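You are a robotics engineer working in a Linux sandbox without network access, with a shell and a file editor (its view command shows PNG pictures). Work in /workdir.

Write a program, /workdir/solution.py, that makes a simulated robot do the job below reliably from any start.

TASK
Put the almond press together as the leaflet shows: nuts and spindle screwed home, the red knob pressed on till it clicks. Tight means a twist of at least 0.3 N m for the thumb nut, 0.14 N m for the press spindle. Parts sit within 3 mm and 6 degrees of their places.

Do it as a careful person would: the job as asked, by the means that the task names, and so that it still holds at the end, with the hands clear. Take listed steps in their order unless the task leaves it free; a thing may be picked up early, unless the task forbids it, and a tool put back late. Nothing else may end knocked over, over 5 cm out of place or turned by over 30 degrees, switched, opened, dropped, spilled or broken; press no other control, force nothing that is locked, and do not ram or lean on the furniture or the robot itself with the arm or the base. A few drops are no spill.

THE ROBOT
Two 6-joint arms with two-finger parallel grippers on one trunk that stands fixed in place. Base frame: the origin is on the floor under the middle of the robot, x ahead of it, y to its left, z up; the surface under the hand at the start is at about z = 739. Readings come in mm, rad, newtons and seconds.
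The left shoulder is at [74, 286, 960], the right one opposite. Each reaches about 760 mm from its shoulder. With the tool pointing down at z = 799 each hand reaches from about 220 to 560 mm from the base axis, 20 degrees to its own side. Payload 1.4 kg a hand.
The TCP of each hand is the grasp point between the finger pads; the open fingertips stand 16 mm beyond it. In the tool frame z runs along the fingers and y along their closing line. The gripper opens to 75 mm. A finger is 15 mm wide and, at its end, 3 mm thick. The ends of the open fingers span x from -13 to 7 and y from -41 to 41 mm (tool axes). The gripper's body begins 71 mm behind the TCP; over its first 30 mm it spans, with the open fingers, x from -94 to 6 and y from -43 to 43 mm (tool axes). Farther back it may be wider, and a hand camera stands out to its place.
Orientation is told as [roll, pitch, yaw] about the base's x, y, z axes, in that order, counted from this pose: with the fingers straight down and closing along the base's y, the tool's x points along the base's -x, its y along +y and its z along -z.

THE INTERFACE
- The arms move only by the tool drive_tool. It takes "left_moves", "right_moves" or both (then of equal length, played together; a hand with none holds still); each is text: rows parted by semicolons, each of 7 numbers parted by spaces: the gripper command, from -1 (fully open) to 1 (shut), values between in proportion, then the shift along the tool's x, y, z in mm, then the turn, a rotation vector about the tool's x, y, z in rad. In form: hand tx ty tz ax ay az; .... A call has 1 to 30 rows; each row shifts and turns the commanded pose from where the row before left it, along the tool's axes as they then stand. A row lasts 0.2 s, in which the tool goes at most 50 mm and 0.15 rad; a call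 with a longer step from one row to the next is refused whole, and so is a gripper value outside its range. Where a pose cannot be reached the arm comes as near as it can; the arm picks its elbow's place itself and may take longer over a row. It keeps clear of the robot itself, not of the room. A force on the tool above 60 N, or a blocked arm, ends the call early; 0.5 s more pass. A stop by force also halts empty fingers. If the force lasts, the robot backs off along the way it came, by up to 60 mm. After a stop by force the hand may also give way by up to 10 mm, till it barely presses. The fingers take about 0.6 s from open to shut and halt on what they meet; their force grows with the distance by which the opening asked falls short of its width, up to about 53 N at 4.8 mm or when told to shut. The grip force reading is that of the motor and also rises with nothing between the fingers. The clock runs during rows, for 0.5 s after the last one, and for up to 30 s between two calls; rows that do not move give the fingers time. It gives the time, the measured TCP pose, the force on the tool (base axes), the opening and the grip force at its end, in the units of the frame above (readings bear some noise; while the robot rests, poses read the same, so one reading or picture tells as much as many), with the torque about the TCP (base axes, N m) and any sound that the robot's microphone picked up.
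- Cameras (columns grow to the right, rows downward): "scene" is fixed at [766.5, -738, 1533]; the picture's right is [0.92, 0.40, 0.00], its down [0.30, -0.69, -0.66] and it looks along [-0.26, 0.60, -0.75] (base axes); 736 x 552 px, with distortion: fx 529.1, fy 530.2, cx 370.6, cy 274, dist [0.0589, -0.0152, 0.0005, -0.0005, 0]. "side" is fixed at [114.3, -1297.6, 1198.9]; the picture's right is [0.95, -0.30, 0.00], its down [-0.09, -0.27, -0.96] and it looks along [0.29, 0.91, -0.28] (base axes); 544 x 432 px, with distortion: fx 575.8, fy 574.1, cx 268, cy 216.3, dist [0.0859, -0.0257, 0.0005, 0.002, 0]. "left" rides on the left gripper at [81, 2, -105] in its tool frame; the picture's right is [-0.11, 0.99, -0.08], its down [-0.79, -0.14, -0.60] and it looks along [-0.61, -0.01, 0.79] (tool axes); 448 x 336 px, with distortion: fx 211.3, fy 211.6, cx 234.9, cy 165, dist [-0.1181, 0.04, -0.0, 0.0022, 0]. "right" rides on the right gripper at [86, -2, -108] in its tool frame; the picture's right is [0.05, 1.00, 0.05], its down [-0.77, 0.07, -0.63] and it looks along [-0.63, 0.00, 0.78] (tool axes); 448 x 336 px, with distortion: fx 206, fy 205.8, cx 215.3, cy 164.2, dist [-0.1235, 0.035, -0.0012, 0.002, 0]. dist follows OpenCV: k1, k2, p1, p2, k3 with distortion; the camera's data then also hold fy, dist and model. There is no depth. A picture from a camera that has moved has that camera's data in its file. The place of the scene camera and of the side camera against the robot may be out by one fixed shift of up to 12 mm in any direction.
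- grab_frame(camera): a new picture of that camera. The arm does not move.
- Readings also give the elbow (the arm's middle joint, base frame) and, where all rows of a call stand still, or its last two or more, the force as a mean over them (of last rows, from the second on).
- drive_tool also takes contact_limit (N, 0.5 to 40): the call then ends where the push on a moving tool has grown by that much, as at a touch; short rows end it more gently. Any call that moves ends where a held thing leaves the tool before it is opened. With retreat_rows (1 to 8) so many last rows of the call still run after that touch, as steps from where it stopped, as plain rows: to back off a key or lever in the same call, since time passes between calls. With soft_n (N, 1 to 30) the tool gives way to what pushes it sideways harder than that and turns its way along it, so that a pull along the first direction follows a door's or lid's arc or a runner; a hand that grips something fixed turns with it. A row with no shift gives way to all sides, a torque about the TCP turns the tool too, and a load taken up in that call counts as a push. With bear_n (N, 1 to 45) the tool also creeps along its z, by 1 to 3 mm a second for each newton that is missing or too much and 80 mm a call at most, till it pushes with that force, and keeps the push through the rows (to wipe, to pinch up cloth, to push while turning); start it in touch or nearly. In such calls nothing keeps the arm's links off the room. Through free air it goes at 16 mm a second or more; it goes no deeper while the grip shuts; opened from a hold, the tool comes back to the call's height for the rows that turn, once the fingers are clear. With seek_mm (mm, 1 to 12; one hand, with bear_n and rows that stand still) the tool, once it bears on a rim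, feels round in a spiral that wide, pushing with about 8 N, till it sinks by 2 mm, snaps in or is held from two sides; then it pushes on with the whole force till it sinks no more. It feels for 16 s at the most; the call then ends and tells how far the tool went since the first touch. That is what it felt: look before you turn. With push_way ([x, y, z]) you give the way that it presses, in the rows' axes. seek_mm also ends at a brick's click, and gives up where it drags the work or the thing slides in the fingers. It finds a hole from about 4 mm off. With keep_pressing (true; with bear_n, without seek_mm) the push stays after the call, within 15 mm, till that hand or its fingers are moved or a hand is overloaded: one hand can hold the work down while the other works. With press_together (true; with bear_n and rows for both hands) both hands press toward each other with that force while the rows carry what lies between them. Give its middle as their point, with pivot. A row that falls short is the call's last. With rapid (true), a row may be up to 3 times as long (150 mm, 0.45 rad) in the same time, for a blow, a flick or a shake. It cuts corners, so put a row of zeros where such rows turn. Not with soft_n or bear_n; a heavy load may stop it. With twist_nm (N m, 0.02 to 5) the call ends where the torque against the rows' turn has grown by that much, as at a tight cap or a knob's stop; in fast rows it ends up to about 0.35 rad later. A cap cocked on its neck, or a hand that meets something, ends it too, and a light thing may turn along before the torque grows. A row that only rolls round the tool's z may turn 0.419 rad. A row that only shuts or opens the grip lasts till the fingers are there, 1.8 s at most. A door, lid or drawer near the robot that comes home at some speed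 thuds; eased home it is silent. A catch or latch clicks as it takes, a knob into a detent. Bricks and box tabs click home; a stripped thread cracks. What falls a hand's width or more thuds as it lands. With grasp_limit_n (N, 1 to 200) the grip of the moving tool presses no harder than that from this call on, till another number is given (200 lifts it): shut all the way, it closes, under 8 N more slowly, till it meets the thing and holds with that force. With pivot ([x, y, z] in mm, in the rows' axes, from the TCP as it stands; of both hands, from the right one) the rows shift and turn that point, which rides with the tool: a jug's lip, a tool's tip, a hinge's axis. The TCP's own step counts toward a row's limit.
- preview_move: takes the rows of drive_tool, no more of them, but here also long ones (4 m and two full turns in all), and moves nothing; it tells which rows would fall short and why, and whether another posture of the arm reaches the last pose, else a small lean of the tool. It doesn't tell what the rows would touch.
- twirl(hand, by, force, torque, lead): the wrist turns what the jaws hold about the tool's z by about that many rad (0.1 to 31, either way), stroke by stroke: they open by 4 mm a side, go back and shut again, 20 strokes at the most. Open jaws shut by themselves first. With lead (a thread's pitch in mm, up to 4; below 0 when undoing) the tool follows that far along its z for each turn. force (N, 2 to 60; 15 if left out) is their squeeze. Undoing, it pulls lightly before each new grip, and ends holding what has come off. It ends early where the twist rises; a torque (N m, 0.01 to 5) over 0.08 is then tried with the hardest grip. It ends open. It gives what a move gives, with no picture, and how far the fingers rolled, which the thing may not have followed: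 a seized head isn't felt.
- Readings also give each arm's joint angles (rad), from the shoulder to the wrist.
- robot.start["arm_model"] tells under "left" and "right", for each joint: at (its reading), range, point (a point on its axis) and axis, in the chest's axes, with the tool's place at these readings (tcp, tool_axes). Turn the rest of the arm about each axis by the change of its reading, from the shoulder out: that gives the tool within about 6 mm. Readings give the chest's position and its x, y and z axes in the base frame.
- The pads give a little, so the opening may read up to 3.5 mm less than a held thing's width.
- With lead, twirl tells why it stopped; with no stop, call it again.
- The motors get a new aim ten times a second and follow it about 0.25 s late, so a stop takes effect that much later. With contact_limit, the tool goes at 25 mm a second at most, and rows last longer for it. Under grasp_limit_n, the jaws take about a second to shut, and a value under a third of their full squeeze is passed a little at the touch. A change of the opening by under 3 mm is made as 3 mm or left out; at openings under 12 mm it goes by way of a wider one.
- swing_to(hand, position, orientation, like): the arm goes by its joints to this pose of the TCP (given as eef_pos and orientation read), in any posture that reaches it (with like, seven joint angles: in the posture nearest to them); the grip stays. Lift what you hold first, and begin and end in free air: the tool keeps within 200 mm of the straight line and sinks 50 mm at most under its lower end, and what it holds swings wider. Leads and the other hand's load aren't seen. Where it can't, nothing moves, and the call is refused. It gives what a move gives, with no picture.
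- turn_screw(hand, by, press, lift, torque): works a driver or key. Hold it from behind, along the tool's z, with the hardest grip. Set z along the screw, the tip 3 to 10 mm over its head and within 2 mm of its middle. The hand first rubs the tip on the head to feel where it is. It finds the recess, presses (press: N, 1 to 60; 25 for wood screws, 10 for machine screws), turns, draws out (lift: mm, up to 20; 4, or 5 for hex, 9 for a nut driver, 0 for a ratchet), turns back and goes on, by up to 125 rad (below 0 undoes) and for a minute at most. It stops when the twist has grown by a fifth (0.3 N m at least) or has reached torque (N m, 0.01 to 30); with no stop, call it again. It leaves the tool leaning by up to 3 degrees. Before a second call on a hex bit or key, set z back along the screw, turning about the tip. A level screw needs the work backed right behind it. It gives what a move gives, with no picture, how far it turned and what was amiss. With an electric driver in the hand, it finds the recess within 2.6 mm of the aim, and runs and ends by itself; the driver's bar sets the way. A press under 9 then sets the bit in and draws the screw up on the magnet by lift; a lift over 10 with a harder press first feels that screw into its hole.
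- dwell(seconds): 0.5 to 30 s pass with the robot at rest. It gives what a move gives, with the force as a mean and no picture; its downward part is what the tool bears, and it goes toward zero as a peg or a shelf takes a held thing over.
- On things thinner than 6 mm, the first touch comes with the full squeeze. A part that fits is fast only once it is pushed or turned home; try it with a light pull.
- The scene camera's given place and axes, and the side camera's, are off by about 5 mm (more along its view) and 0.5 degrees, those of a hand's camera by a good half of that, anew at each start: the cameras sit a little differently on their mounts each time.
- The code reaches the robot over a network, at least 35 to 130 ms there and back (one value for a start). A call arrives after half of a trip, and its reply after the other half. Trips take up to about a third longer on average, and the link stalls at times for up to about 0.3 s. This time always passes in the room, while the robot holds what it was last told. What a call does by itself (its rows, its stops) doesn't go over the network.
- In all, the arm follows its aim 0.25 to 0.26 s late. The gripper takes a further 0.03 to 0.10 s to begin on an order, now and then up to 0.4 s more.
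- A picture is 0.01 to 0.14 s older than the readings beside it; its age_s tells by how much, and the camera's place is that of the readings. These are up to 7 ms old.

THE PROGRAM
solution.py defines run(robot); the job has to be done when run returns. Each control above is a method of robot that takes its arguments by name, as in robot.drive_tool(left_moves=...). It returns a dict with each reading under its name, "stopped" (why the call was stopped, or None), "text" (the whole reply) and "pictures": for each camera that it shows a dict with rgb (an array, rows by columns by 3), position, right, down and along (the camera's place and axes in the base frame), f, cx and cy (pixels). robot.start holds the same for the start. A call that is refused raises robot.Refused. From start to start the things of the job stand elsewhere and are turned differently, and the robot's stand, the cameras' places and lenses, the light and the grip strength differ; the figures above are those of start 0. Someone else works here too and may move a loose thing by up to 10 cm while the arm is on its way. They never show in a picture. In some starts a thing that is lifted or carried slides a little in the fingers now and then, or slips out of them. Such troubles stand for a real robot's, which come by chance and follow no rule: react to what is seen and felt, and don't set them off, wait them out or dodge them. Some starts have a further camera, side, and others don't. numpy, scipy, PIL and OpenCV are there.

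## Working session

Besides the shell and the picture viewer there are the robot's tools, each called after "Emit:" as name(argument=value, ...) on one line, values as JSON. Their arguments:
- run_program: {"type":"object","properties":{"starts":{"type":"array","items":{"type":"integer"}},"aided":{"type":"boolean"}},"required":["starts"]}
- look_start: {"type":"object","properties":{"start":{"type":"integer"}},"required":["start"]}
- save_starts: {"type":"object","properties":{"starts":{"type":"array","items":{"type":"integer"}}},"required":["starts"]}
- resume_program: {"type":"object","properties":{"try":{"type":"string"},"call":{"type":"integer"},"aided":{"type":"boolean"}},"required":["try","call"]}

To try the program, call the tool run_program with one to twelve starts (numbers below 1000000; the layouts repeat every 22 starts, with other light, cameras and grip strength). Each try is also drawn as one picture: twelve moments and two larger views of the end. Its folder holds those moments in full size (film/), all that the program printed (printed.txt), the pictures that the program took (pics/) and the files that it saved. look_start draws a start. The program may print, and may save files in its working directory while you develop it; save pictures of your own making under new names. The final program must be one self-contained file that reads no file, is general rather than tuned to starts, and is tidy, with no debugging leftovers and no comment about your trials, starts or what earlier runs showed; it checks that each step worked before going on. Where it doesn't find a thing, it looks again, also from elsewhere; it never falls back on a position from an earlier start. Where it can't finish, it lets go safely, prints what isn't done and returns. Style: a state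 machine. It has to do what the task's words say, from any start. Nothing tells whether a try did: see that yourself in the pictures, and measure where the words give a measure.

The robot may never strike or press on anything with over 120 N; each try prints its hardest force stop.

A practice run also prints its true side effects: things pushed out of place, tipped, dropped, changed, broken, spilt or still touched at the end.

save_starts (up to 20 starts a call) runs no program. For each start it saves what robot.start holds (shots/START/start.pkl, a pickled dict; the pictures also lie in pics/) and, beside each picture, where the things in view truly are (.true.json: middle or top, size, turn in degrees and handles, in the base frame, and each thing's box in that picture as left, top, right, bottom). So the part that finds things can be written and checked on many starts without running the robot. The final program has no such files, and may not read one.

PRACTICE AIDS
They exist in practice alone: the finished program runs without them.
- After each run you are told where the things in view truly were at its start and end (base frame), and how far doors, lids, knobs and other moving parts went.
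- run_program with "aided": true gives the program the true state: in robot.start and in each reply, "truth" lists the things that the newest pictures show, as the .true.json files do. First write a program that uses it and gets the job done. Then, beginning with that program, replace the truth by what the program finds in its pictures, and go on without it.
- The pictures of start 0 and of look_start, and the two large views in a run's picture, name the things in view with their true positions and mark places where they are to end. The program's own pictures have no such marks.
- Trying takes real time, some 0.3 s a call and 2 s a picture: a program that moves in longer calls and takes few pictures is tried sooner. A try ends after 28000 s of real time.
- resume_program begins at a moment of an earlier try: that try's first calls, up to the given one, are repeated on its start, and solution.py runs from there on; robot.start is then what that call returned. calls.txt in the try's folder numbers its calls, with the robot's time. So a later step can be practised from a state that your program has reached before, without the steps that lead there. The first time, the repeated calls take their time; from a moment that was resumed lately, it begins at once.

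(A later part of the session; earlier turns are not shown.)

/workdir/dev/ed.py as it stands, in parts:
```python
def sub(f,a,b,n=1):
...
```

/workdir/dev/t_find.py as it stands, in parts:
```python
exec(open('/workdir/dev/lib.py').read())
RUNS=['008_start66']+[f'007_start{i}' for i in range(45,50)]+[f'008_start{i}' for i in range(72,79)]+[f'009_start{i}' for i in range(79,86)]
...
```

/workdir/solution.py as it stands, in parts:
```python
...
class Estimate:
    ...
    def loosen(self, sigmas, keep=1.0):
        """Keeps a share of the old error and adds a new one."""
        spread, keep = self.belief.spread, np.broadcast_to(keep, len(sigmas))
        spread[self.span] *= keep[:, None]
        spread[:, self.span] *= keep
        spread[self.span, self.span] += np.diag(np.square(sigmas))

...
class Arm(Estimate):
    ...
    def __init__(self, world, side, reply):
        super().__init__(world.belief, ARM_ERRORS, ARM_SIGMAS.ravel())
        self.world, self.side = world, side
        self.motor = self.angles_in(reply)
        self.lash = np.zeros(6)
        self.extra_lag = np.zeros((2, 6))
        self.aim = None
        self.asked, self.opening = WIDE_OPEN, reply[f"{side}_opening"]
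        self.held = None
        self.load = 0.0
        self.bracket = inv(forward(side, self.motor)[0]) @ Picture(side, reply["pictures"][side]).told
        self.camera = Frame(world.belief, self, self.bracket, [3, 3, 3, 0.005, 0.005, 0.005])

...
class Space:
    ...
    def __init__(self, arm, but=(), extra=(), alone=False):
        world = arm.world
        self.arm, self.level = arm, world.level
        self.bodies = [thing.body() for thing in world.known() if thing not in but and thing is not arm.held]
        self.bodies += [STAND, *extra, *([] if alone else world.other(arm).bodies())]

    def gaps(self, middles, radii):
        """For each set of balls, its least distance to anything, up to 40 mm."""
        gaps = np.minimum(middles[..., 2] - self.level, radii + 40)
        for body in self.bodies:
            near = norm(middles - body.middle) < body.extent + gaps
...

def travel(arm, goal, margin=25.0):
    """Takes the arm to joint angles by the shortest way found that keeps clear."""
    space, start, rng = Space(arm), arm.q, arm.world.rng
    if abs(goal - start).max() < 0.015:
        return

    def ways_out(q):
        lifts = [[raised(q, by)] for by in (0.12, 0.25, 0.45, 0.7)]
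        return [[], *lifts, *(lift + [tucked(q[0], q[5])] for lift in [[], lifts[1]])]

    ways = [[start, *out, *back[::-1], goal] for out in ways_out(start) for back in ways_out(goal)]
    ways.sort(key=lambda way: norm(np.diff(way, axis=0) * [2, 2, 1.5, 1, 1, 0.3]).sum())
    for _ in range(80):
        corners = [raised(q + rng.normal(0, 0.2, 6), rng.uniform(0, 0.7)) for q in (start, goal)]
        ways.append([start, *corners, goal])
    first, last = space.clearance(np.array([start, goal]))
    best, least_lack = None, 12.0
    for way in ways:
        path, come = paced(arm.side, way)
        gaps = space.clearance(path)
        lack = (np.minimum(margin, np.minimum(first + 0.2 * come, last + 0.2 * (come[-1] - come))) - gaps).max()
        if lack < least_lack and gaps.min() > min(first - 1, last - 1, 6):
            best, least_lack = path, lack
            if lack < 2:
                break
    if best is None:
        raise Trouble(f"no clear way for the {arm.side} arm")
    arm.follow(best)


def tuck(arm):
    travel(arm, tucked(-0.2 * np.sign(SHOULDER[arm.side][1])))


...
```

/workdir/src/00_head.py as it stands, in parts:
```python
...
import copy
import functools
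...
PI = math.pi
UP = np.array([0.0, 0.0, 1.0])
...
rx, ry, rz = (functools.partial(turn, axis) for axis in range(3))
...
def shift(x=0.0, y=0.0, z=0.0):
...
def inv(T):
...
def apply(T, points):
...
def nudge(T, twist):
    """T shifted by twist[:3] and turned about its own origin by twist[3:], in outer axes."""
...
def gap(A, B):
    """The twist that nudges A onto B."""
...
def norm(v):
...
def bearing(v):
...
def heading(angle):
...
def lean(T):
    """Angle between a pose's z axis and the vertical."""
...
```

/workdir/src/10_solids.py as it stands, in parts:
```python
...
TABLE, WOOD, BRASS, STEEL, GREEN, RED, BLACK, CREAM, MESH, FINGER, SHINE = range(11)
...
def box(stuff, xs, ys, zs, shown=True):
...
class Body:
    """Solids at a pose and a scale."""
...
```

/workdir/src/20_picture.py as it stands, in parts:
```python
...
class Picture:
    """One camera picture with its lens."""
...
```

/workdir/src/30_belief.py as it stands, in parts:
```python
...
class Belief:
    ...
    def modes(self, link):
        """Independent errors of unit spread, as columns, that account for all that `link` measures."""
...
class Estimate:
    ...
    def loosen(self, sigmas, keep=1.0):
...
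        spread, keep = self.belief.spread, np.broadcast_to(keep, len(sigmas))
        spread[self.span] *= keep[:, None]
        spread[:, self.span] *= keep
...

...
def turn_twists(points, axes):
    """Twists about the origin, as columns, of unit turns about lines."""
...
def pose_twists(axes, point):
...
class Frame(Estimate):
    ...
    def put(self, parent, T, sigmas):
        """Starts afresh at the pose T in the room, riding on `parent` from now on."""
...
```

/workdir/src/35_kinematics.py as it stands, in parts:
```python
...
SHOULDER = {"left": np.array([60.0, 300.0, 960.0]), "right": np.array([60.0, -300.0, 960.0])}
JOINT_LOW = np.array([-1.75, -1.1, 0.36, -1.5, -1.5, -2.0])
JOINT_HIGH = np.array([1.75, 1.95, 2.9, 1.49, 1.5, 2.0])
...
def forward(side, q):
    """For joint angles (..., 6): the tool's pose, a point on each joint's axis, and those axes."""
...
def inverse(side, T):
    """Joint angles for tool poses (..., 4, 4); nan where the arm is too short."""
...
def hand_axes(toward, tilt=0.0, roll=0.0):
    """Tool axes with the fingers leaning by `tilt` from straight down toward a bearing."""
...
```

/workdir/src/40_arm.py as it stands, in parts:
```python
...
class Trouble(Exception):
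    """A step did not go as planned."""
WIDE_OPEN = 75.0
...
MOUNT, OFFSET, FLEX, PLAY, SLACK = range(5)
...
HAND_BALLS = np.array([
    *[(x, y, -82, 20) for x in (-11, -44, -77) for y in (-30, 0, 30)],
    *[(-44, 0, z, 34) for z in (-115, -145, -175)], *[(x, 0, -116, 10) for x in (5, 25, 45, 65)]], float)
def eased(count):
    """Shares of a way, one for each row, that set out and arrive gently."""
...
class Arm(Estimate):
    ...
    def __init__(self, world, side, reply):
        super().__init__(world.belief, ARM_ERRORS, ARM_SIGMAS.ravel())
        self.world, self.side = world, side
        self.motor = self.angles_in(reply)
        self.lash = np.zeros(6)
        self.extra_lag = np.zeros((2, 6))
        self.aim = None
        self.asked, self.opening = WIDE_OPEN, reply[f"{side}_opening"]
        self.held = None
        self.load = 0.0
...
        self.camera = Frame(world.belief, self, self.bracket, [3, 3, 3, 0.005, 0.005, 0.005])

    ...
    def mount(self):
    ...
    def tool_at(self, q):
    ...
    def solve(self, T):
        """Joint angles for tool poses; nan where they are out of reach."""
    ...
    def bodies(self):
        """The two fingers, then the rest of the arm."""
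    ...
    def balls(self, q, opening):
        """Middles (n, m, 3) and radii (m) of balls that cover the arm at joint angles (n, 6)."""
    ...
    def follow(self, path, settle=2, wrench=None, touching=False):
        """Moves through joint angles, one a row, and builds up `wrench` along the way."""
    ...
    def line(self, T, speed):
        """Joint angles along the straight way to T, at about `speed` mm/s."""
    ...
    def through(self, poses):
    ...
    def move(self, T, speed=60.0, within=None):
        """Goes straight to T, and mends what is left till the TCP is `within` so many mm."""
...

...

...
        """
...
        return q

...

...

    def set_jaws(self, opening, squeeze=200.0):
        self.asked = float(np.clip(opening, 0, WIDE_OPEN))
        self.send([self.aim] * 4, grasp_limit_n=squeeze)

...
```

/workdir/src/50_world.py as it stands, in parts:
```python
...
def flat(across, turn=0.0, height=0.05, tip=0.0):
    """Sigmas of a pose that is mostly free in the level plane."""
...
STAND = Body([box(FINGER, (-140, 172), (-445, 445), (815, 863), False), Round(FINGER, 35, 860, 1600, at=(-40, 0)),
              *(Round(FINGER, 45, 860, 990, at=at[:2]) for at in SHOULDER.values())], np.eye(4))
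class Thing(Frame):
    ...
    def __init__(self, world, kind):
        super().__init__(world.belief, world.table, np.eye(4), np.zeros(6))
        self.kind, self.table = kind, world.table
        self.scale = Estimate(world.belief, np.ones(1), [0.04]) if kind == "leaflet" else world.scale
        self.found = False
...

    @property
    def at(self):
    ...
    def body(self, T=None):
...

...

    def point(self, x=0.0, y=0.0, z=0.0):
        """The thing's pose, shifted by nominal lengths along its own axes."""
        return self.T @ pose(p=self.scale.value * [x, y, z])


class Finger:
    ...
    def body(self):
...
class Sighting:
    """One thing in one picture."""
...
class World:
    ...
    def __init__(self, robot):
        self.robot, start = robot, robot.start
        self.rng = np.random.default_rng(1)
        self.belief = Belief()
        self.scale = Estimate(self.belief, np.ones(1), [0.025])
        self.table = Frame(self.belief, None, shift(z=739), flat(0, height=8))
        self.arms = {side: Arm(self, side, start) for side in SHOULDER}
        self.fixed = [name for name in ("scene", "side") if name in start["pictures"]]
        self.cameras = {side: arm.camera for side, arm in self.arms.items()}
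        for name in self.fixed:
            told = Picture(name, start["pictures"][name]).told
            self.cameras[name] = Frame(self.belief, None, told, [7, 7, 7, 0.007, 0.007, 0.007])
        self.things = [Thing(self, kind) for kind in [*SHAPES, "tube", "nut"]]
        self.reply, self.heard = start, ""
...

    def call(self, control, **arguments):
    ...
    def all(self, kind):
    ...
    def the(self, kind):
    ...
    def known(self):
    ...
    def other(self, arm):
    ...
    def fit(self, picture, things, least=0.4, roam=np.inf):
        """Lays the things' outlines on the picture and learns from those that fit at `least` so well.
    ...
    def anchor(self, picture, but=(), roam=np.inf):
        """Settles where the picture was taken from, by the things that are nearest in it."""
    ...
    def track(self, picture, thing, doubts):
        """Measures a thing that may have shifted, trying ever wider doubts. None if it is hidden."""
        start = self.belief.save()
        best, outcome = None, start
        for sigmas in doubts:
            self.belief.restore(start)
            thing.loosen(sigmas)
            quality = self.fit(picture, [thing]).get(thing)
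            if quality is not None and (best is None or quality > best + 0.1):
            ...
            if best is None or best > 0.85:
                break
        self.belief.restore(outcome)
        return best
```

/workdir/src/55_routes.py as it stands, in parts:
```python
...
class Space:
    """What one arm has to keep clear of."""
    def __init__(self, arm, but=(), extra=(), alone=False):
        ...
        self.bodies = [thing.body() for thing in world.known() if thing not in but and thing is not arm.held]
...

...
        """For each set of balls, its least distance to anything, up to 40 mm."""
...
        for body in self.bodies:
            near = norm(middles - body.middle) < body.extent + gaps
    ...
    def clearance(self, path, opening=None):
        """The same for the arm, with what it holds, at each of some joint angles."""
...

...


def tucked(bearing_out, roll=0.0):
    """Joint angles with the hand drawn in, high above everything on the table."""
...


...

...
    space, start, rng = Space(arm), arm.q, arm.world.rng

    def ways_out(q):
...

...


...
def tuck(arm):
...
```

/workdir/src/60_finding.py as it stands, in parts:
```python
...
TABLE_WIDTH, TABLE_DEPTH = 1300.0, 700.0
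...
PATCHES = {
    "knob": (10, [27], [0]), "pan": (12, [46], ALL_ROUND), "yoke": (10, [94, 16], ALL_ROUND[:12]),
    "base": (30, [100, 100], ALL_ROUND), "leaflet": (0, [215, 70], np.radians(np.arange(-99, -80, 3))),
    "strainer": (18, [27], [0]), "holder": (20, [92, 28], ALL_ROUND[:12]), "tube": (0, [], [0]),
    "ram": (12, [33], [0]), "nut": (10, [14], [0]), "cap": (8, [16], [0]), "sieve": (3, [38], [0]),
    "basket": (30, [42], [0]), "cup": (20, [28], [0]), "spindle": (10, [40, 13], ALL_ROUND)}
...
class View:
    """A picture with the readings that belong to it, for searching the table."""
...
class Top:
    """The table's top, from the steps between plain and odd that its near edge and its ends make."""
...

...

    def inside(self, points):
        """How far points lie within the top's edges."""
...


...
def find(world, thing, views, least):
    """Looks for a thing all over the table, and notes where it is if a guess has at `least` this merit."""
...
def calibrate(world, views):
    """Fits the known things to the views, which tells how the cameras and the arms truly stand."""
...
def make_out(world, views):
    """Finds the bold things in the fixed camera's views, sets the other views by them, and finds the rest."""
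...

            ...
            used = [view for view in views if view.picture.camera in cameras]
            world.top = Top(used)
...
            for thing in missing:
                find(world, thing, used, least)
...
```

View /workdir/v/a.png

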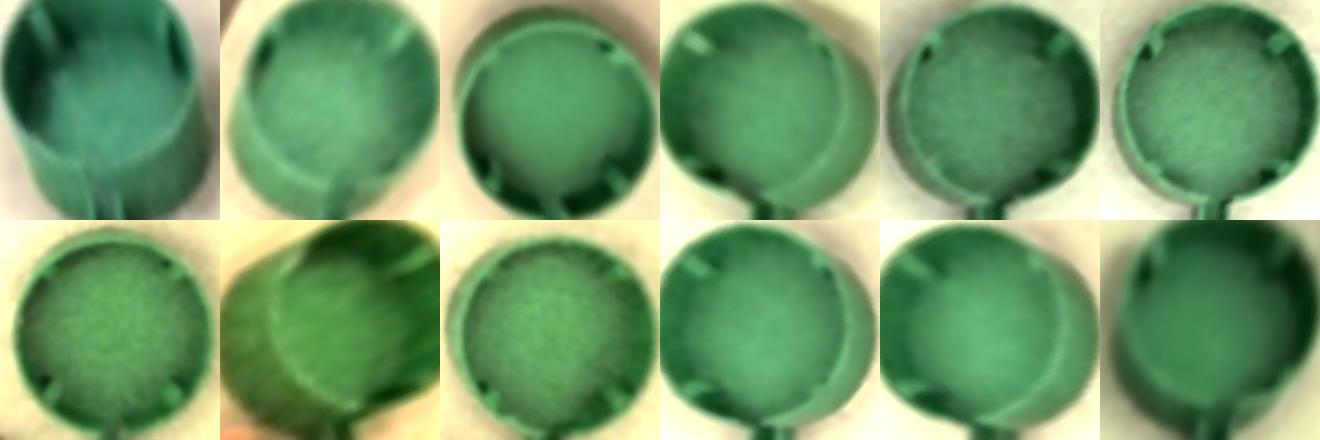

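```bash
cd /workdir
python3 - <<'E'
import sys,re; sys.path.insert(0,'/workdir/dev')
from ed import sub
sub('src/30_belief.py','''        """Keeps a share of the old error and adds a new one."""''','''        """Keeps a share of the old error and adds a new one, given by its sigmas or by its modes as columns."""''')
sub('src/30_belief.py','''        spread[self.span, self.span] += np.diag(np.square(sigmas))''','''        modes = np.diag(sigmas) if np.ndim(sigmas) == 1 else sigmas
        spread[self.span, self.span] += modes @ modes.T''')
f='src/40_arm.py'
sub(f,'''        self.bracket = inv(forward(side, self.motor)[0]) @ Picture(side, reply["pictures"][side]).told
''','''        self.lens = Picture(side, reply["pictures"][side])
        self.bracket = inv(forward(side, self.motor)[0]) @ self.lens.told
''')
sub(f,'''    def set_jaws(self''','''    def pinpoint(self, T, spot):
        """Joint angles that put a spot of the tool's frame where it lies at the tool pose T.

        The turret and the elbow, which move in jerks, stay as they are.
        """
        q, free, asked = self.q, [1, 3, 4, 5], [0, 1, 2, 5]
        for _ in range(3):
            now = self.tool_at(q) @ pose(p=spot)
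            _, points, axes = forward(self.side, q)
            J = turn_twists(apply(self.mount, points) - now[:3, 3], axes)[asked][:, free] * [[1], [1], [1], [80]]
            miss = gap(now, T @ pose(p=spot))[asked] * [1, 1, 1, 80]
            q[free] += np.linalg.solve(J.T @ J + 200 * np.eye(4), J.T @ miss)
        return q

    def turn_joints(self, goal, rows, **options):
        self.follow(np.linspace(self.q, goal, rows + 1)[1:], **options)

    def reach(self, points):
        """Level distance from the shoulder."""
        return norm(np.asarray(points)[..., :2] - self.mount[:2, 3] - SHOULDER[self.side] @ self.mount[:2, :3].T)

    def set_jaws(self''')
f='src/55_routes.py'
sub(f,'''        self.bodies += [STAND, *extra, *([] if alone else world.other(arm).bodies())]

    def gaps(self, middles, radii):
        """For each set of balls, its least distance to anything, up to 40 mm."""
        gaps = np.minimum(middles[..., 2] - self.level, radii + 40)
''','''        self.bodies += [STAND, *world.walls, *extra, *([] if alone else world.other(arm).bodies())]

    def gaps(self, middles, radii, table=True):
        """For each set of balls, its least distance to anything, up to 40 mm."""
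        gaps = np.minimum(middles[..., 2] - table * self.level, radii + 40)
''')
f='src/50_world.py'
sub(f,'''        self.reply, self.heard = start, ""
''','''        self.reply, self.heard = start, ""
        self.top, self.walls = None, []
''')
sub(f,'''        self.found = False
''','''        self.found = False
        self.seat = None
''')
sub(f,'''    def point(self, x''','''    def play(self, point, sigmas):
        """Modes of error for shifts, and for turns about a point of the parent's frame."""
        return pose_twists(np.eye(3), point - self.value[:3, 3]) * sigmas

    def point(self, x''')
f='src/60_finding.py'
sub(f,'''    def inside(self, points):''','''    def walls(self):
        """What may stand beyond the table's ends and its back."""
        back, high = self.near + TABLE_DEPTH, (0, 2000)
        spans = (((0, back), (self.left, self.left + 200)), ((self.near, back), (self.right - 250, self.right - 50)),
                 ((back, back + 200), (self.right, self.left)))
        return [Body([box(TABLE, *span, high, False)], pose(rz(self.yaw))) for span in spans]

    def inside(self, points):''')
sub(f,'''            world.top = Top(used)
''','''            world.top = Top(used)
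            world.walls = world.top.walls()
''')
E
cat > src/65_looking.py <<'E'
# ---------------------------------------------------------------- looking

# Where the left hand stands to see its side of the table: TCP, bearing and tilt. The right hand mirrors it.
TOUR = [((290, 280, 1015), 0.0, 0.05), ((300, 245, 1020), 1.2, 0.1), ((400, 270, 1050), 0.45, 0.4),
        ((390, 190, 1050), -0.35, 0.45), ((270, 150, 1015), -1.1, 0.05)]


def tour(arm, stray=0.0):
    """Views from the hand all over its side of the table, from places that stray by so many rad."""
    world, mirror, views = arm.world, np.sign(SHOULDER[arm.side][1]), []
    for place, toward, tilt in TOUR:
        q = inverse(arm.side, pose(hand_axes(mirror * toward, tilt), np.multiply(place, [1, mirror, 1])))
        q += stray * world.rng.uniform(-1, 1, 6) * [0.5, 0, 0, 0.5, 0, 1]
        if Space(arm).clearance(q[None])[0] > 15:
            travel(arm, q)
            views.append(View(world, arm.side))
    if arm.side == "right":
        travel(arm, tucked(1.15))
        views.append(View(world, "scene"))
    tuck(arm)
    return views


def survey(world, stray=0.0):
    for arm in world.arms.values():
        tuck(arm)
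    views = [View(world, camera) for camera in world.fixed]
    for arm in world.arms.values():
        views += tour(arm, stray)
    make_out(world, views)


def vantage(arm, point, things=(), nearest=190.0, unlike=None):
    """Joint angles from which the hand's camera sees a point and some things well, or None.

    `unlike` is the place of another camera whose view this one is to cross.
    """
    world, count = arm.world, 1500
    draw = functools.partial(world.rng.uniform, size=count)
    toward = bearing(point - SHOULDER[arm.side]) + draw(-1.3, 1.3)
    slant, distance = draw(0.35, 1.3), draw(nearest, nearest + 330)
    sights = hand_axes(toward, slant)[:, :, 2]
    R = hand_axes(toward + draw(-0.45, 0.45), slant - draw(0.2, 0.5))
    q = arm.solve(pose(R, point - distance[:, None] * sights - R @ arm.camera.value[:3, 3]))
    merit = 200 / distance * np.exp(-0.15 * q[:, 4] ** 2 - 0.08 * q[:, 5] ** 2)
    if unlike is not None:
        merit *= 0.3 + abs(np.sin(toward - bearing(point - unlike)))
    order = np.argsort(-np.nan_to_num(merit))
    order = order[roomy(arm, q[order])][:400]
    order = order[Space(arm).clearance(q[order], WIDE_OPEN) > 35][:40:4] if len(order) else order
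    if not len(order):
        return None
    screens = [STAND, *(thing.body() for thing in world.known()), *world.other(arm).bodies()]

    def shown(i):
        camera = arm.tool_at(q[i]) @ arm.camera.value
        return np.prod([0.1 + Sighting(thing, arm.lens, camera, screens).outline.shown for thing in things])

    return q[max(order, key=lambda i: merit[i] * shown(i))]


def look_at(arm, point, things=(), **wishes):
    """Brings the hand's camera to bear on a point. False if it cannot."""
    q = vantage(arm, point, things, **wishes)
    path = None if q is None else route(arm, q)
    if path is not None:
        arm.asked = WIDE_OPEN
        arm.follow(path, settle=3)
    return path is not None


def measure(world, cameras, things):
    """Fits things in a new picture of each camera. Gives each thing's best quality."""
    best = dict.fromkeys(things, 0.0)
    for camera in cameras:
        for thing, quality in world.fit(world.picture(camera), things).items():
            best[thing] = max(best[thing], quality)
    return best


def still_there(world, camera, thing):
    """Measures a thing on the table anew, among its neighbours. False if it is not about where it was."""
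    picture, turns = world.picture(camera), len(PATCHES[thing.kind][2]) > 1
    world.anchor(picture, but=[thing])
    quality = world.track(picture, thing, [flat(across, 0.015 * across * turns, 0.3) for across in (1.5, 7)])
    return quality is None or quality >= 0.45


def search(world, thing):
    """Looks for a thing that is not where it was: first about that place, then all over the table."""
    last, thing.found = np.array([*thing.at[:2], world.level]), False
    thing.put(world.table, thing.T, np.zeros(6))
    for arm in world.arms.values():
        tuck(arm)
    views = [View(world, "scene")]
    arm = min(world.arms.values(), key=lambda arm: arm.reach(last))
    for _ in range(2):
        if look_at(arm, last, nearest=400, unlike=views[-1].camera[:3, 3]):
            views.append(View(world, arm.side))
    calibrate(world, views)
    if find(world, thing, views, 0.3):
        calibrate(world, views)
    else:
        survey(world, stray=0.3)
E
python3 - <<'E'
import sys,re; sys.path.insert(0,'/workdir/dev')
from ed import sub
f='src/55_routes.py'
sub(f,'''def travel(arm, goal, margin=25.0):
    """Takes the arm to joint angles by the shortest way found that keeps clear."""
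    space, start, rng = Space(arm), arm.q, arm.world.rng
    if abs(goal - start).max() < 0.015:
        return
''','''def route(arm, goal, margin=25.0):
    """The shortest path found to some joint angles that keeps clear, or None."""
    space, start, rng = Space(arm), arm.q, arm.world.rng
''')
sub(f,'''    if best is None:
        raise Trouble(f"no clear way for the {arm.side} arm")
    arm.follow(best)
''','''    return best


def travel(arm, goal):
    if abs(goal - arm.q).max() > 0.015:
        path = route(arm, goal)
        if path is None:
            raise Trouble(f"no clear way for the {arm.side} arm")
        arm.follow(path)
''')
sub(f,'''def tucked(''','''def roomy(arm, q):
    """Whether joint angles leave some room to their limits."""
    motor = q - arm.value[OFFSET]
    return ((motor > JOINT_LOW + [0.06, 0.06, 0.14, 0.06, 0.06, 0.08]) & (motor < JOINT_HIGH - 0.06)).all(-1)


def tucked(''')
sub(f,'''    travel(arm, tucked(-0.2 * np.sign(SHOULDER[arm.side][1])))''','''    goal = tucked(-0.2 * np.sign(SHOULDER[arm.side][1]))
    if abs(goal - arm.q).max() > 0.08:
        travel(arm, goal)''')
E
cat > src/70_gripping.py <<'E'
# ---------------------------------------------------------------- choosing grips

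# How each part is held: the height of the fingertips on it, its width there, the room to leave beside each
# finger, the squeeze (N), its weight (N), and into how many like positions it can be turned.
Hold = collections.namedtuple("Hold", "tip width room squeeze weight turns")
HOLDS = {
    "cup": Hold(20, 51, 9, 25, 0.3, 36), "strainer": Hold(13, 54.6, 9, 30, 0.2, 36), "pan": Hold(7, 3, 9, 200, 0.8, 1),
    "sieve": Hold(6.5, 9, 9, 200, 0.4, 36), "basket": Hold(38, 3, 9, 200, 0.6, 36), "ram": Hold(44, 22.8, 8, 200, 0.4, 36),
    "cap": Hold(2.5, 31.2, 8, 200, 0.1, 36), "tube": Hold(56, 19, 9, 200, 0.4, 36), "yoke": Hold(2.5, 30.6, 8, 200, 1.0, 2),
    "nut": Hold(4, 28, 8, 200, 0.2, 36), "spindle": Hold(57, 26.2, 8, 200, 0.5, 36), "knob": Hold(3, 54.6, 9, 200, 0.2, 36)}
BITE = np.array([0.5, 0.0, 9.0])  # the middle of the pads' ends, in tool axes
TILTS = np.radians([-25, -12, 0, 10, 20, 28, 35, 41, 46, 54, 62, 70])

Plan = collections.namedtuple("Plan", "cost arm grip")


def gape(kind):
    return min(HOLDS[kind].width + 2 * HOLDS[kind].room, WIDE_OPEN)


def headroom(thing):
    """How far above its grip the hand comes in and lifts off."""
    return 60.0 if thing.kind == "tube" else 35.0 + (thing.seat.depth if thing.seat else 0)


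def spins(count):
    return pose(rz(np.arange(count) * 2 * PI / count))


def grip_pose(tip, toward, tilt):
    """The tool's pose with the pads over the point `tip`, and their lowest corner level with it."""
    R = hand_axes(toward, tilt)
    return pose(R, tip + UP * (5.7 * math.cos(tilt) + 8 * abs(math.sin(tilt))) - R @ BITE)


def grips(thing):
    """Tool poses in a thing's frame that hold it, and the turns of the thing that leave them as good."""
    size, hold = thing.scale.value[0], HOLDS[thing.kind]
    if thing.kind == "spindle" and lean(thing.T) > 1:
        level = thing.T[:3, :3].T @ rz(bearing(thing.T[:3, 2]))
        axes = [level @ hand_axes(toward, tilt) for toward in (0, PI) for tilt in np.radians(np.arange(-32, 47, 6))]
        return np.array([pose(R, size * 62.5 * UP - R @ (BITE - 2 * UP)) for R in axes]), spins(1)
    if thing.kind == "pan":
        places = [(47, a + b, s) for a in (0, PI / 2, PI) for b in (-0.35, -0.17, 0, 0.17, 0.35) for s in (-1, 1)]
    elif thing.kind in ("basket", "yoke"):
        places = [(36.3 * (thing.kind == "basket"), PI / 2, s) for s in (-1, 1)]
    else:
        places = [(0, 0, 0)]
    poses = [grip_pose(size * (r * heading(a) + hold.tip * UP), a + s * PI / 2, tilt) for r, a, s in places for tilt in TILTS]
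    return np.array(poses), spins(hold.turns if hold.turns > 2 else 1)


def effort(space, poses, rise, opening):
    """How awkward it is to come straight down on each of some tool poses from `rise` mm above; inf if it can't be."""
    arm, shape = space.arm, poses.shape[:-2]
    poses = poses.reshape(-1, 4, 4)
    q = arm.solve(np.array([shift(z=share * rise) @ poses for share in (0, 0.4, 1)]))
    cost, able = np.full(len(poses), np.inf), np.flatnonzero(roomy(arm, q).all(0))
    if len(able):
        q = q[:, able]
        middles, radii = arm.balls(q.reshape(-1, 6), opening)
        radii = radii + np.minimum(0.06 * norm(middles[0] - poses[able[0], :3, 3]) - 1.5, 4)
        gaps = space.gaps(middles, radii, table=False).reshape(3, -1).min(0)
        floor = (middles[:len(able), :, 2] - radii)[:, radii > 9].min(-1) - space.level
        slant = np.arccos(-poses[able, 2, 2].clip(-1, 1))
        strain = (0.5 * q[0, :, 4] ** 2 + 0.15 * q[0, :, 5] ** 2 + np.maximum(1 - q[..., 2].min(0), 0) ** 2 * 3
                  + (slant - 0.15) ** 2 + 2 / (1 + np.maximum(gaps, 0) / 2))
        cost[able] = np.where((gaps > -0.5) & (floor > 0), strain, np.inf)
    return cost.reshape(shape)


def pick_efforts(arm, thing, extra=()):
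    """For each grip: its tool pose in the thing's frame, turned the handiest way, and the effort of it."""
    poses, turns = grips(thing)
    turned = turns[:, None] @ poses
    space = Space(arm, but=[thing], extra=extra, alone=True)
    costs = effort(space, thing.T @ turned, headroom(thing), gape(thing.kind))
    hand = np.vstack([HAND_BALLS, [*apply(arm.camera.value, [0, 0, -12]), 19]])
    fouls = [(thing.body(np.eye(4)).distance(apply(T, hand[:, :3])) < hand[:, 3] + 4).any() for T in poses]
    return turned[costs.argmin(0), np.arange(len(poses))], np.where(fouls, np.inf, costs.min(0))


def choose_grip(thing, picks, targets, rise, extra=(), steepest=1.1):
    """The least awkward plan to take a thing to one of some poses, or None. `picks` has pick_efforts for each arm."""
    plans = []
    for arm, (poses, costs) in picks.items():
        poses, costs = poses[costs < np.inf], costs[costs < np.inf]
        tools = targets[:, None] @ poses
        efforts = effort(Space(arm, but=[thing], extra=extra, alone=True), tools, rise, gape(thing.kind) - 6)
        totals = costs + np.where(-tools[..., 2, 2] >= math.cos(steepest), efforts, np.inf).min(0)
        plans += [Plan(total, arm, grip) for total, grip in zip(totals, poses) if total < np.inf]
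    return min(plans, key=lambda plan: plan.cost, default=None)


def handiest(arm, targets, rise):
    """Of some poses for the held thing, the one that the arm takes it to most easily."""
    efforts = effort(Space(arm, alone=True), targets @ inv(arm.held.value), rise, arm.opening + 8)
    if efforts.min() == np.inf:
        raise Trouble(f"the {arm.held.kind} cannot be set down as it is held")
    return efforts.argmin()
E
cat > src/75_handling.py <<'E'
# ---------------------------------------------------------------- picking up and setting down

class Seat:
    """Where a part belongs: a place on its host, and how deep it goes in or over from the top."""

    def __init__(self, host, place, depth):
        self.host, self.place, self.depth = host, place, depth * host.scale.value[0]

    def pose(self, height=0.0):
        base = self.host.parent if self.host.seat else self.host
        return pose(base.T[:3, :3], self.host.point(*self.place)[:3, 3] + height * UP)


def grasp(arm, T, rise, width, squeeze):
    """Comes straight down on a tool pose and shuts the jaws on something of about this width."""
    above = shift(z=rise) @ T
    arm.follow(arm.line(above, 40.0), settle=3)
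    arm.move(T, speed=30.0, within=1.5)
    arm.set_jaws(0, squeeze)
    if not max(width - 5, 0.4) < arm.opening < width + 4.5:
        raise Trouble(f"the jaws shut to {arm.opening:.1f} mm, not to {width:.0f}")


def pick(plan, thing):
    """Takes a thing up after a close look. False, with nothing touched, if the plan no longer suits."""
    arm, hold, rise = plan.arm, HOLDS[thing.kind], headroom(thing)
    world, planned = arm.world, thing.T @ plan.grip
    arm.asked = WIDE_OPEN
    travel(arm, arm.solve(shift(z=rise) @ planned))
    if not still_there(world, arm.side, thing):
        search(world, thing)
        return False
    T = thing.T @ plan.grip
    if norm(gap(planned, T) * [1, 1, 0.5, 0, 0, 60]) > 8 or np.isnan(arm.solve(np.array([T, shift(z=rise) @ T]))).any():
        return False
    arm.asked = gape(thing.kind)
    grasp(arm, T, rise - 8, hold.width * world.size, hold.squeeze)
    bite, ideal = pose(p=BITE), inv(plan.grip)
    slid = gap(bite, inv(arm.T) @ T @ bite) * [1, 0, 1, 0, 1, 0]
    thing.put(arm, arm.T @ nudge(bite, slid) @ inv(bite) @ ideal, np.zeros(6))
    thing.loosen(thing.play(BITE, [1.2, 0.4, 1.0, 0.05 if hold.width < 5 else 0.012, 0.025, 0.02]))
    arm.held, arm.load, thing.seat = thing, hold.weight, None
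    arm.follow(arm.line(shift(z=rise) @ T, 35.0))
    return True


def let_go(arm, parent, T):
    """Opens the jaws round the held thing, which is to rest at about the pose T, and draws the hand off upward."""
    thing = arm.held
    arm.held, arm.load = None, 0.0
    thing.put(parent, T, flat(1.2, 0.015, 0.05, 0.0) if parent is arm.world.table else flat(1.0, 0.015, 1.2, 0.02))
    arm.set_jaws(gape(thing.kind) - 4)
    withdraw(arm, 60.0 if thing.kind == "tube" else 35.0)


def withdraw(arm, rise):
    """Lifts the hand straight up, as far as the arm goes."""
    path = arm.solve(np.array([shift(z=share * rise) @ arm.T for share in eased(2 + int(rise / 8))]))
    path = path[~np.isnan(path[:, 0])]
    if len(path):
        arm.follow(path, touching=True)


def carry(arm, target):
    """Takes the held thing to a pose in free air, and sees how it sits in the jaws by now."""
    thing, world = arm.held, arm.world
    travel(arm, arm.through([target @ inv(thing.value)])[0])
    picture = world.picture(arm.side)
    world.anchor(picture, but=[thing])
    world.track(picture, thing, [thing.play(BITE, k * np.array([1, 0.1, 1, 0.01, 0.03, 0.005])) for k in (0.5, 4)])


def set_down(arm, targets):
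    """Sets the held thing on the table at one of some poses."""
    thing, world = arm.held, arm.world
    target = inv(world.table.T) @ targets[handiest(arm, targets, 30)]
    carry(arm, shift(z=30) @ world.table.T @ target)
    target = world.table.T @ target
    arm.move(shift(z=6) @ target @ inv(thing.value), speed=30.0)
    arm.follow(arm.line(shift(z=-3) @ target @ inv(thing.value), 10.0), touching=True)
    let_go(arm, world.table, pose(target[:3, :3], [*thing.at[:2], target[2, 3]]))
    if not still_there(world, arm.side, thing):
        search(world, thing)


class Fitting:
    """Brings the held part into its seat, watched by both hands' cameras and the fixed one."""

    def __init__(self, arm, seat, turns):
        self.arm, self.world, self.thing, self.seat = arm, arm.world, arm.held, seat
        self.turn = turns[handiest(arm, seat.pose() @ turns, seat.depth + 14)]
        self.cameras = [arm.side, "scene"]

    def tool(self, height, aside=(0, 0)):
        """The tool pose that has the part so high above its seat."""
        return shift(*aside) @ self.seat.pose(height) @ self.turn @ inv(self.thing.value)

    def height(self):
        return self.thing.at[2] - self.seat.pose()[2, 3]

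    def watch(self):
        parts = [thing for thing in self.world.known() if thing.seat or thing.kind == "base" or thing is self.thing]
        return measure(self.world, self.cameras, parts)[self.thing]

    def approach(self):
        arm, helper = self.arm, self.world.other(self.arm)
        carry(arm, self.seat.pose(self.seat.depth + 14) @ self.turn)
        if look_at(helper, self.thing.at, [self.thing, self.seat.host], unlike=arm.camera.T[:3, 3]):
            self.cameras.append(helper.side)
        self.watch()

    def line_up(self, aside):
        """Sets the wrist so that a dip of the shoulder alone leads the part into the seat's mouth."""
        arm = self.arm
        for attempt in range(6):
            mouth = arm.pinpoint(self.tool(self.seat.depth, aside), self.thing.value[:3, 3])
            if attempt == 5 or norm((mouth - arm.q)[3:] * [250, 180, 80]) < 0.45:
                return mouth
            arm.turn_joints(np.concatenate([arm.q[:3], mouth[3:]]), 2, settle=4)

    def dip(self, mouth, depth):
        goal, reach = self.arm.q, self.arm.reach(self.thing.at) - 20
        goal[1] = mouth[1] + depth / reach
        self.arm.turn_joints(goal, 2 + int(abs(goal[1] - self.arm.q[1]) * reach / 1.6), touching=True)

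    def enter(self):
        """Pecks at the mouth, looking anew each time and trying ever further round it, till the part goes in."""
        arm, thing, depth = self.arm, self.thing, self.seat.depth
        for attempt in range(12):
            aside = 0.9 * math.sqrt(max(attempt - 1, 0)) * heading(2.4 * attempt)[:2]
            arm.move(self.tool(depth + 4.5, aside), speed=20.0, within=2.0)
            self.watch()
            self.dip(self.line_up(aside), min(depth + 3, 8))
            if self.height() < max(depth - 4, 1.8):
                return
            thing.loosen(thing.play(BITE, [0.5, 0.1, 0.5, 0.01, 0.02, 0.003]))
            withdraw(arm, 5)
        raise Trouble(f"the {thing.kind} does not go in")

    def lower(self):
        """Takes the part down to the bottom of its seat, with a small circling where it sticks."""
        arm = self.arm
        arm.follow(arm.line(self.tool(-3), 18.0), touching=True)
        for radius in (2, 3.5, 5):
            if self.height() < 2.5:
                return
            circle = [self.tool(max(self.height() - 8, -3), radius * heading(a)[:2]) for a in np.linspace(0, 2 * PI, 12)]
            arm.follow(arm.through([arm.T, *circle]), touching=True)
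            arm.follow(arm.line(self.tool(-3), 18.0), touching=True)

    def release(self):
        self.thing.seat = self.seat
        let_go(self.arm, self.world.the("base"), pose(p=self.thing.at - self.seat.pose()[:3, 3]) @ self.seat.pose() @ self.turn)
        self.watch()
E
sed -i 's/^import copy/import collections\nimport copy/' src/00_head.py
```

```text
(no output)
```

```bash
cd /workdir && ls -la . src dev && wc -l src/*
```

```text
.:
total 104
drwxr-xr-x  9 agent agent  4096 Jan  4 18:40 .
drwxr-xr-x 22 root  root   4096 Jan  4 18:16 ..
drwxr-xr-x  3 agent agent  4096 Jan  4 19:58 dev
drwxr-xr-x  2 agent agent  4096 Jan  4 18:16 pics
drwxr-xr-x 34 agent agent  4096 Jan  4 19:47 runs
drwxr-xr-x 22 agent agent  4096 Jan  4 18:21 shots
-rw-r--r--  1 agent agent 63839 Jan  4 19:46 solution.py
drwxr-xr-x  2 agent agent  4096 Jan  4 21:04 src
drwxr-xr-x  3 agent agent  4096 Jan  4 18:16 start0
drwxr-xr-x  2 agent agent  4096 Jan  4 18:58 v

dev:
total 2720
drwxr-xr-x 3 agent agent    4096 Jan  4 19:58 .
drwxr-xr-x 9 agent agent    4096 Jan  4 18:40 ..
drwxr-xr-x 2 agent agent    4096 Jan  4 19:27 __pycache__
-rw-r--r-- 1 agent agent    1338 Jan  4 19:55 aids.py
-rw-r--r-- 1 agent agent     381 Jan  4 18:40 build.py
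-rw-r--r-- 1 agent agent 2371831 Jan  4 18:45 cal.pkl
-rw-r--r-- 1 agent agent  168254 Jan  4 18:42 cal_a.pkl
-rw-r--r-- 1 agent agent  128163 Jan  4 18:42 cal_b.pkl
-rw-r--r-- 1 agent agent    2308 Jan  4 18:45 dims.pkl
-rw-r--r-- 1 agent agent     157 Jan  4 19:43 ed.py
-rw-r--r-- 1 agent agent    3620 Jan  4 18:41 fit0.py
-rw-r--r-- 1 agent agent    2898 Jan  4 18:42 fit1.py
-rw-r--r-- 1 agent agent    3123 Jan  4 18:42 fit2.py
-rw-r--r-- 1 agent agent    1638 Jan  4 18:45 fit3.py
-rw-r--r-- 1 agent agent    1220 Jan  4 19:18 fit4.py
-rw-r--r-- 1 agent agent    2483 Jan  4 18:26 geo.py
-rw-r--r-- 1 agent agent    1256 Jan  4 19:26 harness.py
-rw-r--r-- 1 agent agent     277 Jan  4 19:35 lib.py
-rw-r--r-- 1 agent agent     559 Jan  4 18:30 mont.py
-rw-r--r-- 1 agent agent    2878 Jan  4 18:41 shapes_p.py
-rw-r--r-- 1 agent agent     671 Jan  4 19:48 t_cache.py
-rw-r--r-- 1 agent agent     861 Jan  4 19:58 t_cal.py
-rw-r--r-- 1 agent agent    2067 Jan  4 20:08 t_find.py
-rw-r--r-- 1 agent agent    1044 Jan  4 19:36 t_leaf.py
-rw-r--r-- 1 agent agent    1005 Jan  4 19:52 t_maps.py
-rw-r--r-- 1 agent agent     705 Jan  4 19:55 t_stats.py
-rw-r--r-- 1 agent agent     808 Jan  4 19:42 t_zoom.py
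-rw-r--r-- 1 agent agent     882 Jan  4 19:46 x_survey.py
-rw-r--r-- 1 agent agent    2565 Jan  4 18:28 xarm.py

src:
total 120
drwxr-xr-x 2 agent agent  4096 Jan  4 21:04 .
drwxr-xr-x 9 agent agent  4096 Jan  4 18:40 ..
-rw-r--r-- 1 agent agent  2379 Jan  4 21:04 00_head.py
-rw-r--r-- 1 agent agent  6274 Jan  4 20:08 10_solids.py
-rw-r--r-- 1 agent agent  3235 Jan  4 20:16 15_shapes.py
-rw-r--r-- 1 agent agent 10369 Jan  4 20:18 20_picture.py
-rw-r--r-- 1 agent agent  3249 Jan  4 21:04 30_belief.py
-rw-r--r-- 1 agent agent  2854 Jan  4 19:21 35_kinematics.py
-rw-r--r-- 1 agent agent 13018 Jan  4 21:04 40_arm.py
-rw-r--r-- 1 agent agent  9706 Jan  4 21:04 50_world.py
-rw-r--r-- 1 agent agent  4182 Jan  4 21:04 55_routes.py
-rw-r--r-- 1 agent agent 13337 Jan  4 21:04 60_finding.py
-rw-r--r-- 1 agent agent  4502 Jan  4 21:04 65_looking.py
-rw-r--r-- 1 agent agent  5559 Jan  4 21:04 70_gripping.py
-rw-r--r-- 1 agent agent  7185 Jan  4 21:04 75_handling.py
  100 src/00_head.py
  137 src/10_solids.py
   47 src/15_shapes.py
  183 src/20_picture.py
   92 src/30_belief.py
   58 src/35_kinematics.py
  262 src/40_arm.py
  212 src/50_world.py
   95 src/55_routes.py
  250 src/60_finding.py
  104 src/65_looking.py
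  100 src/70_gripping.py
  154 src/75_handling.py
 1794 total
```

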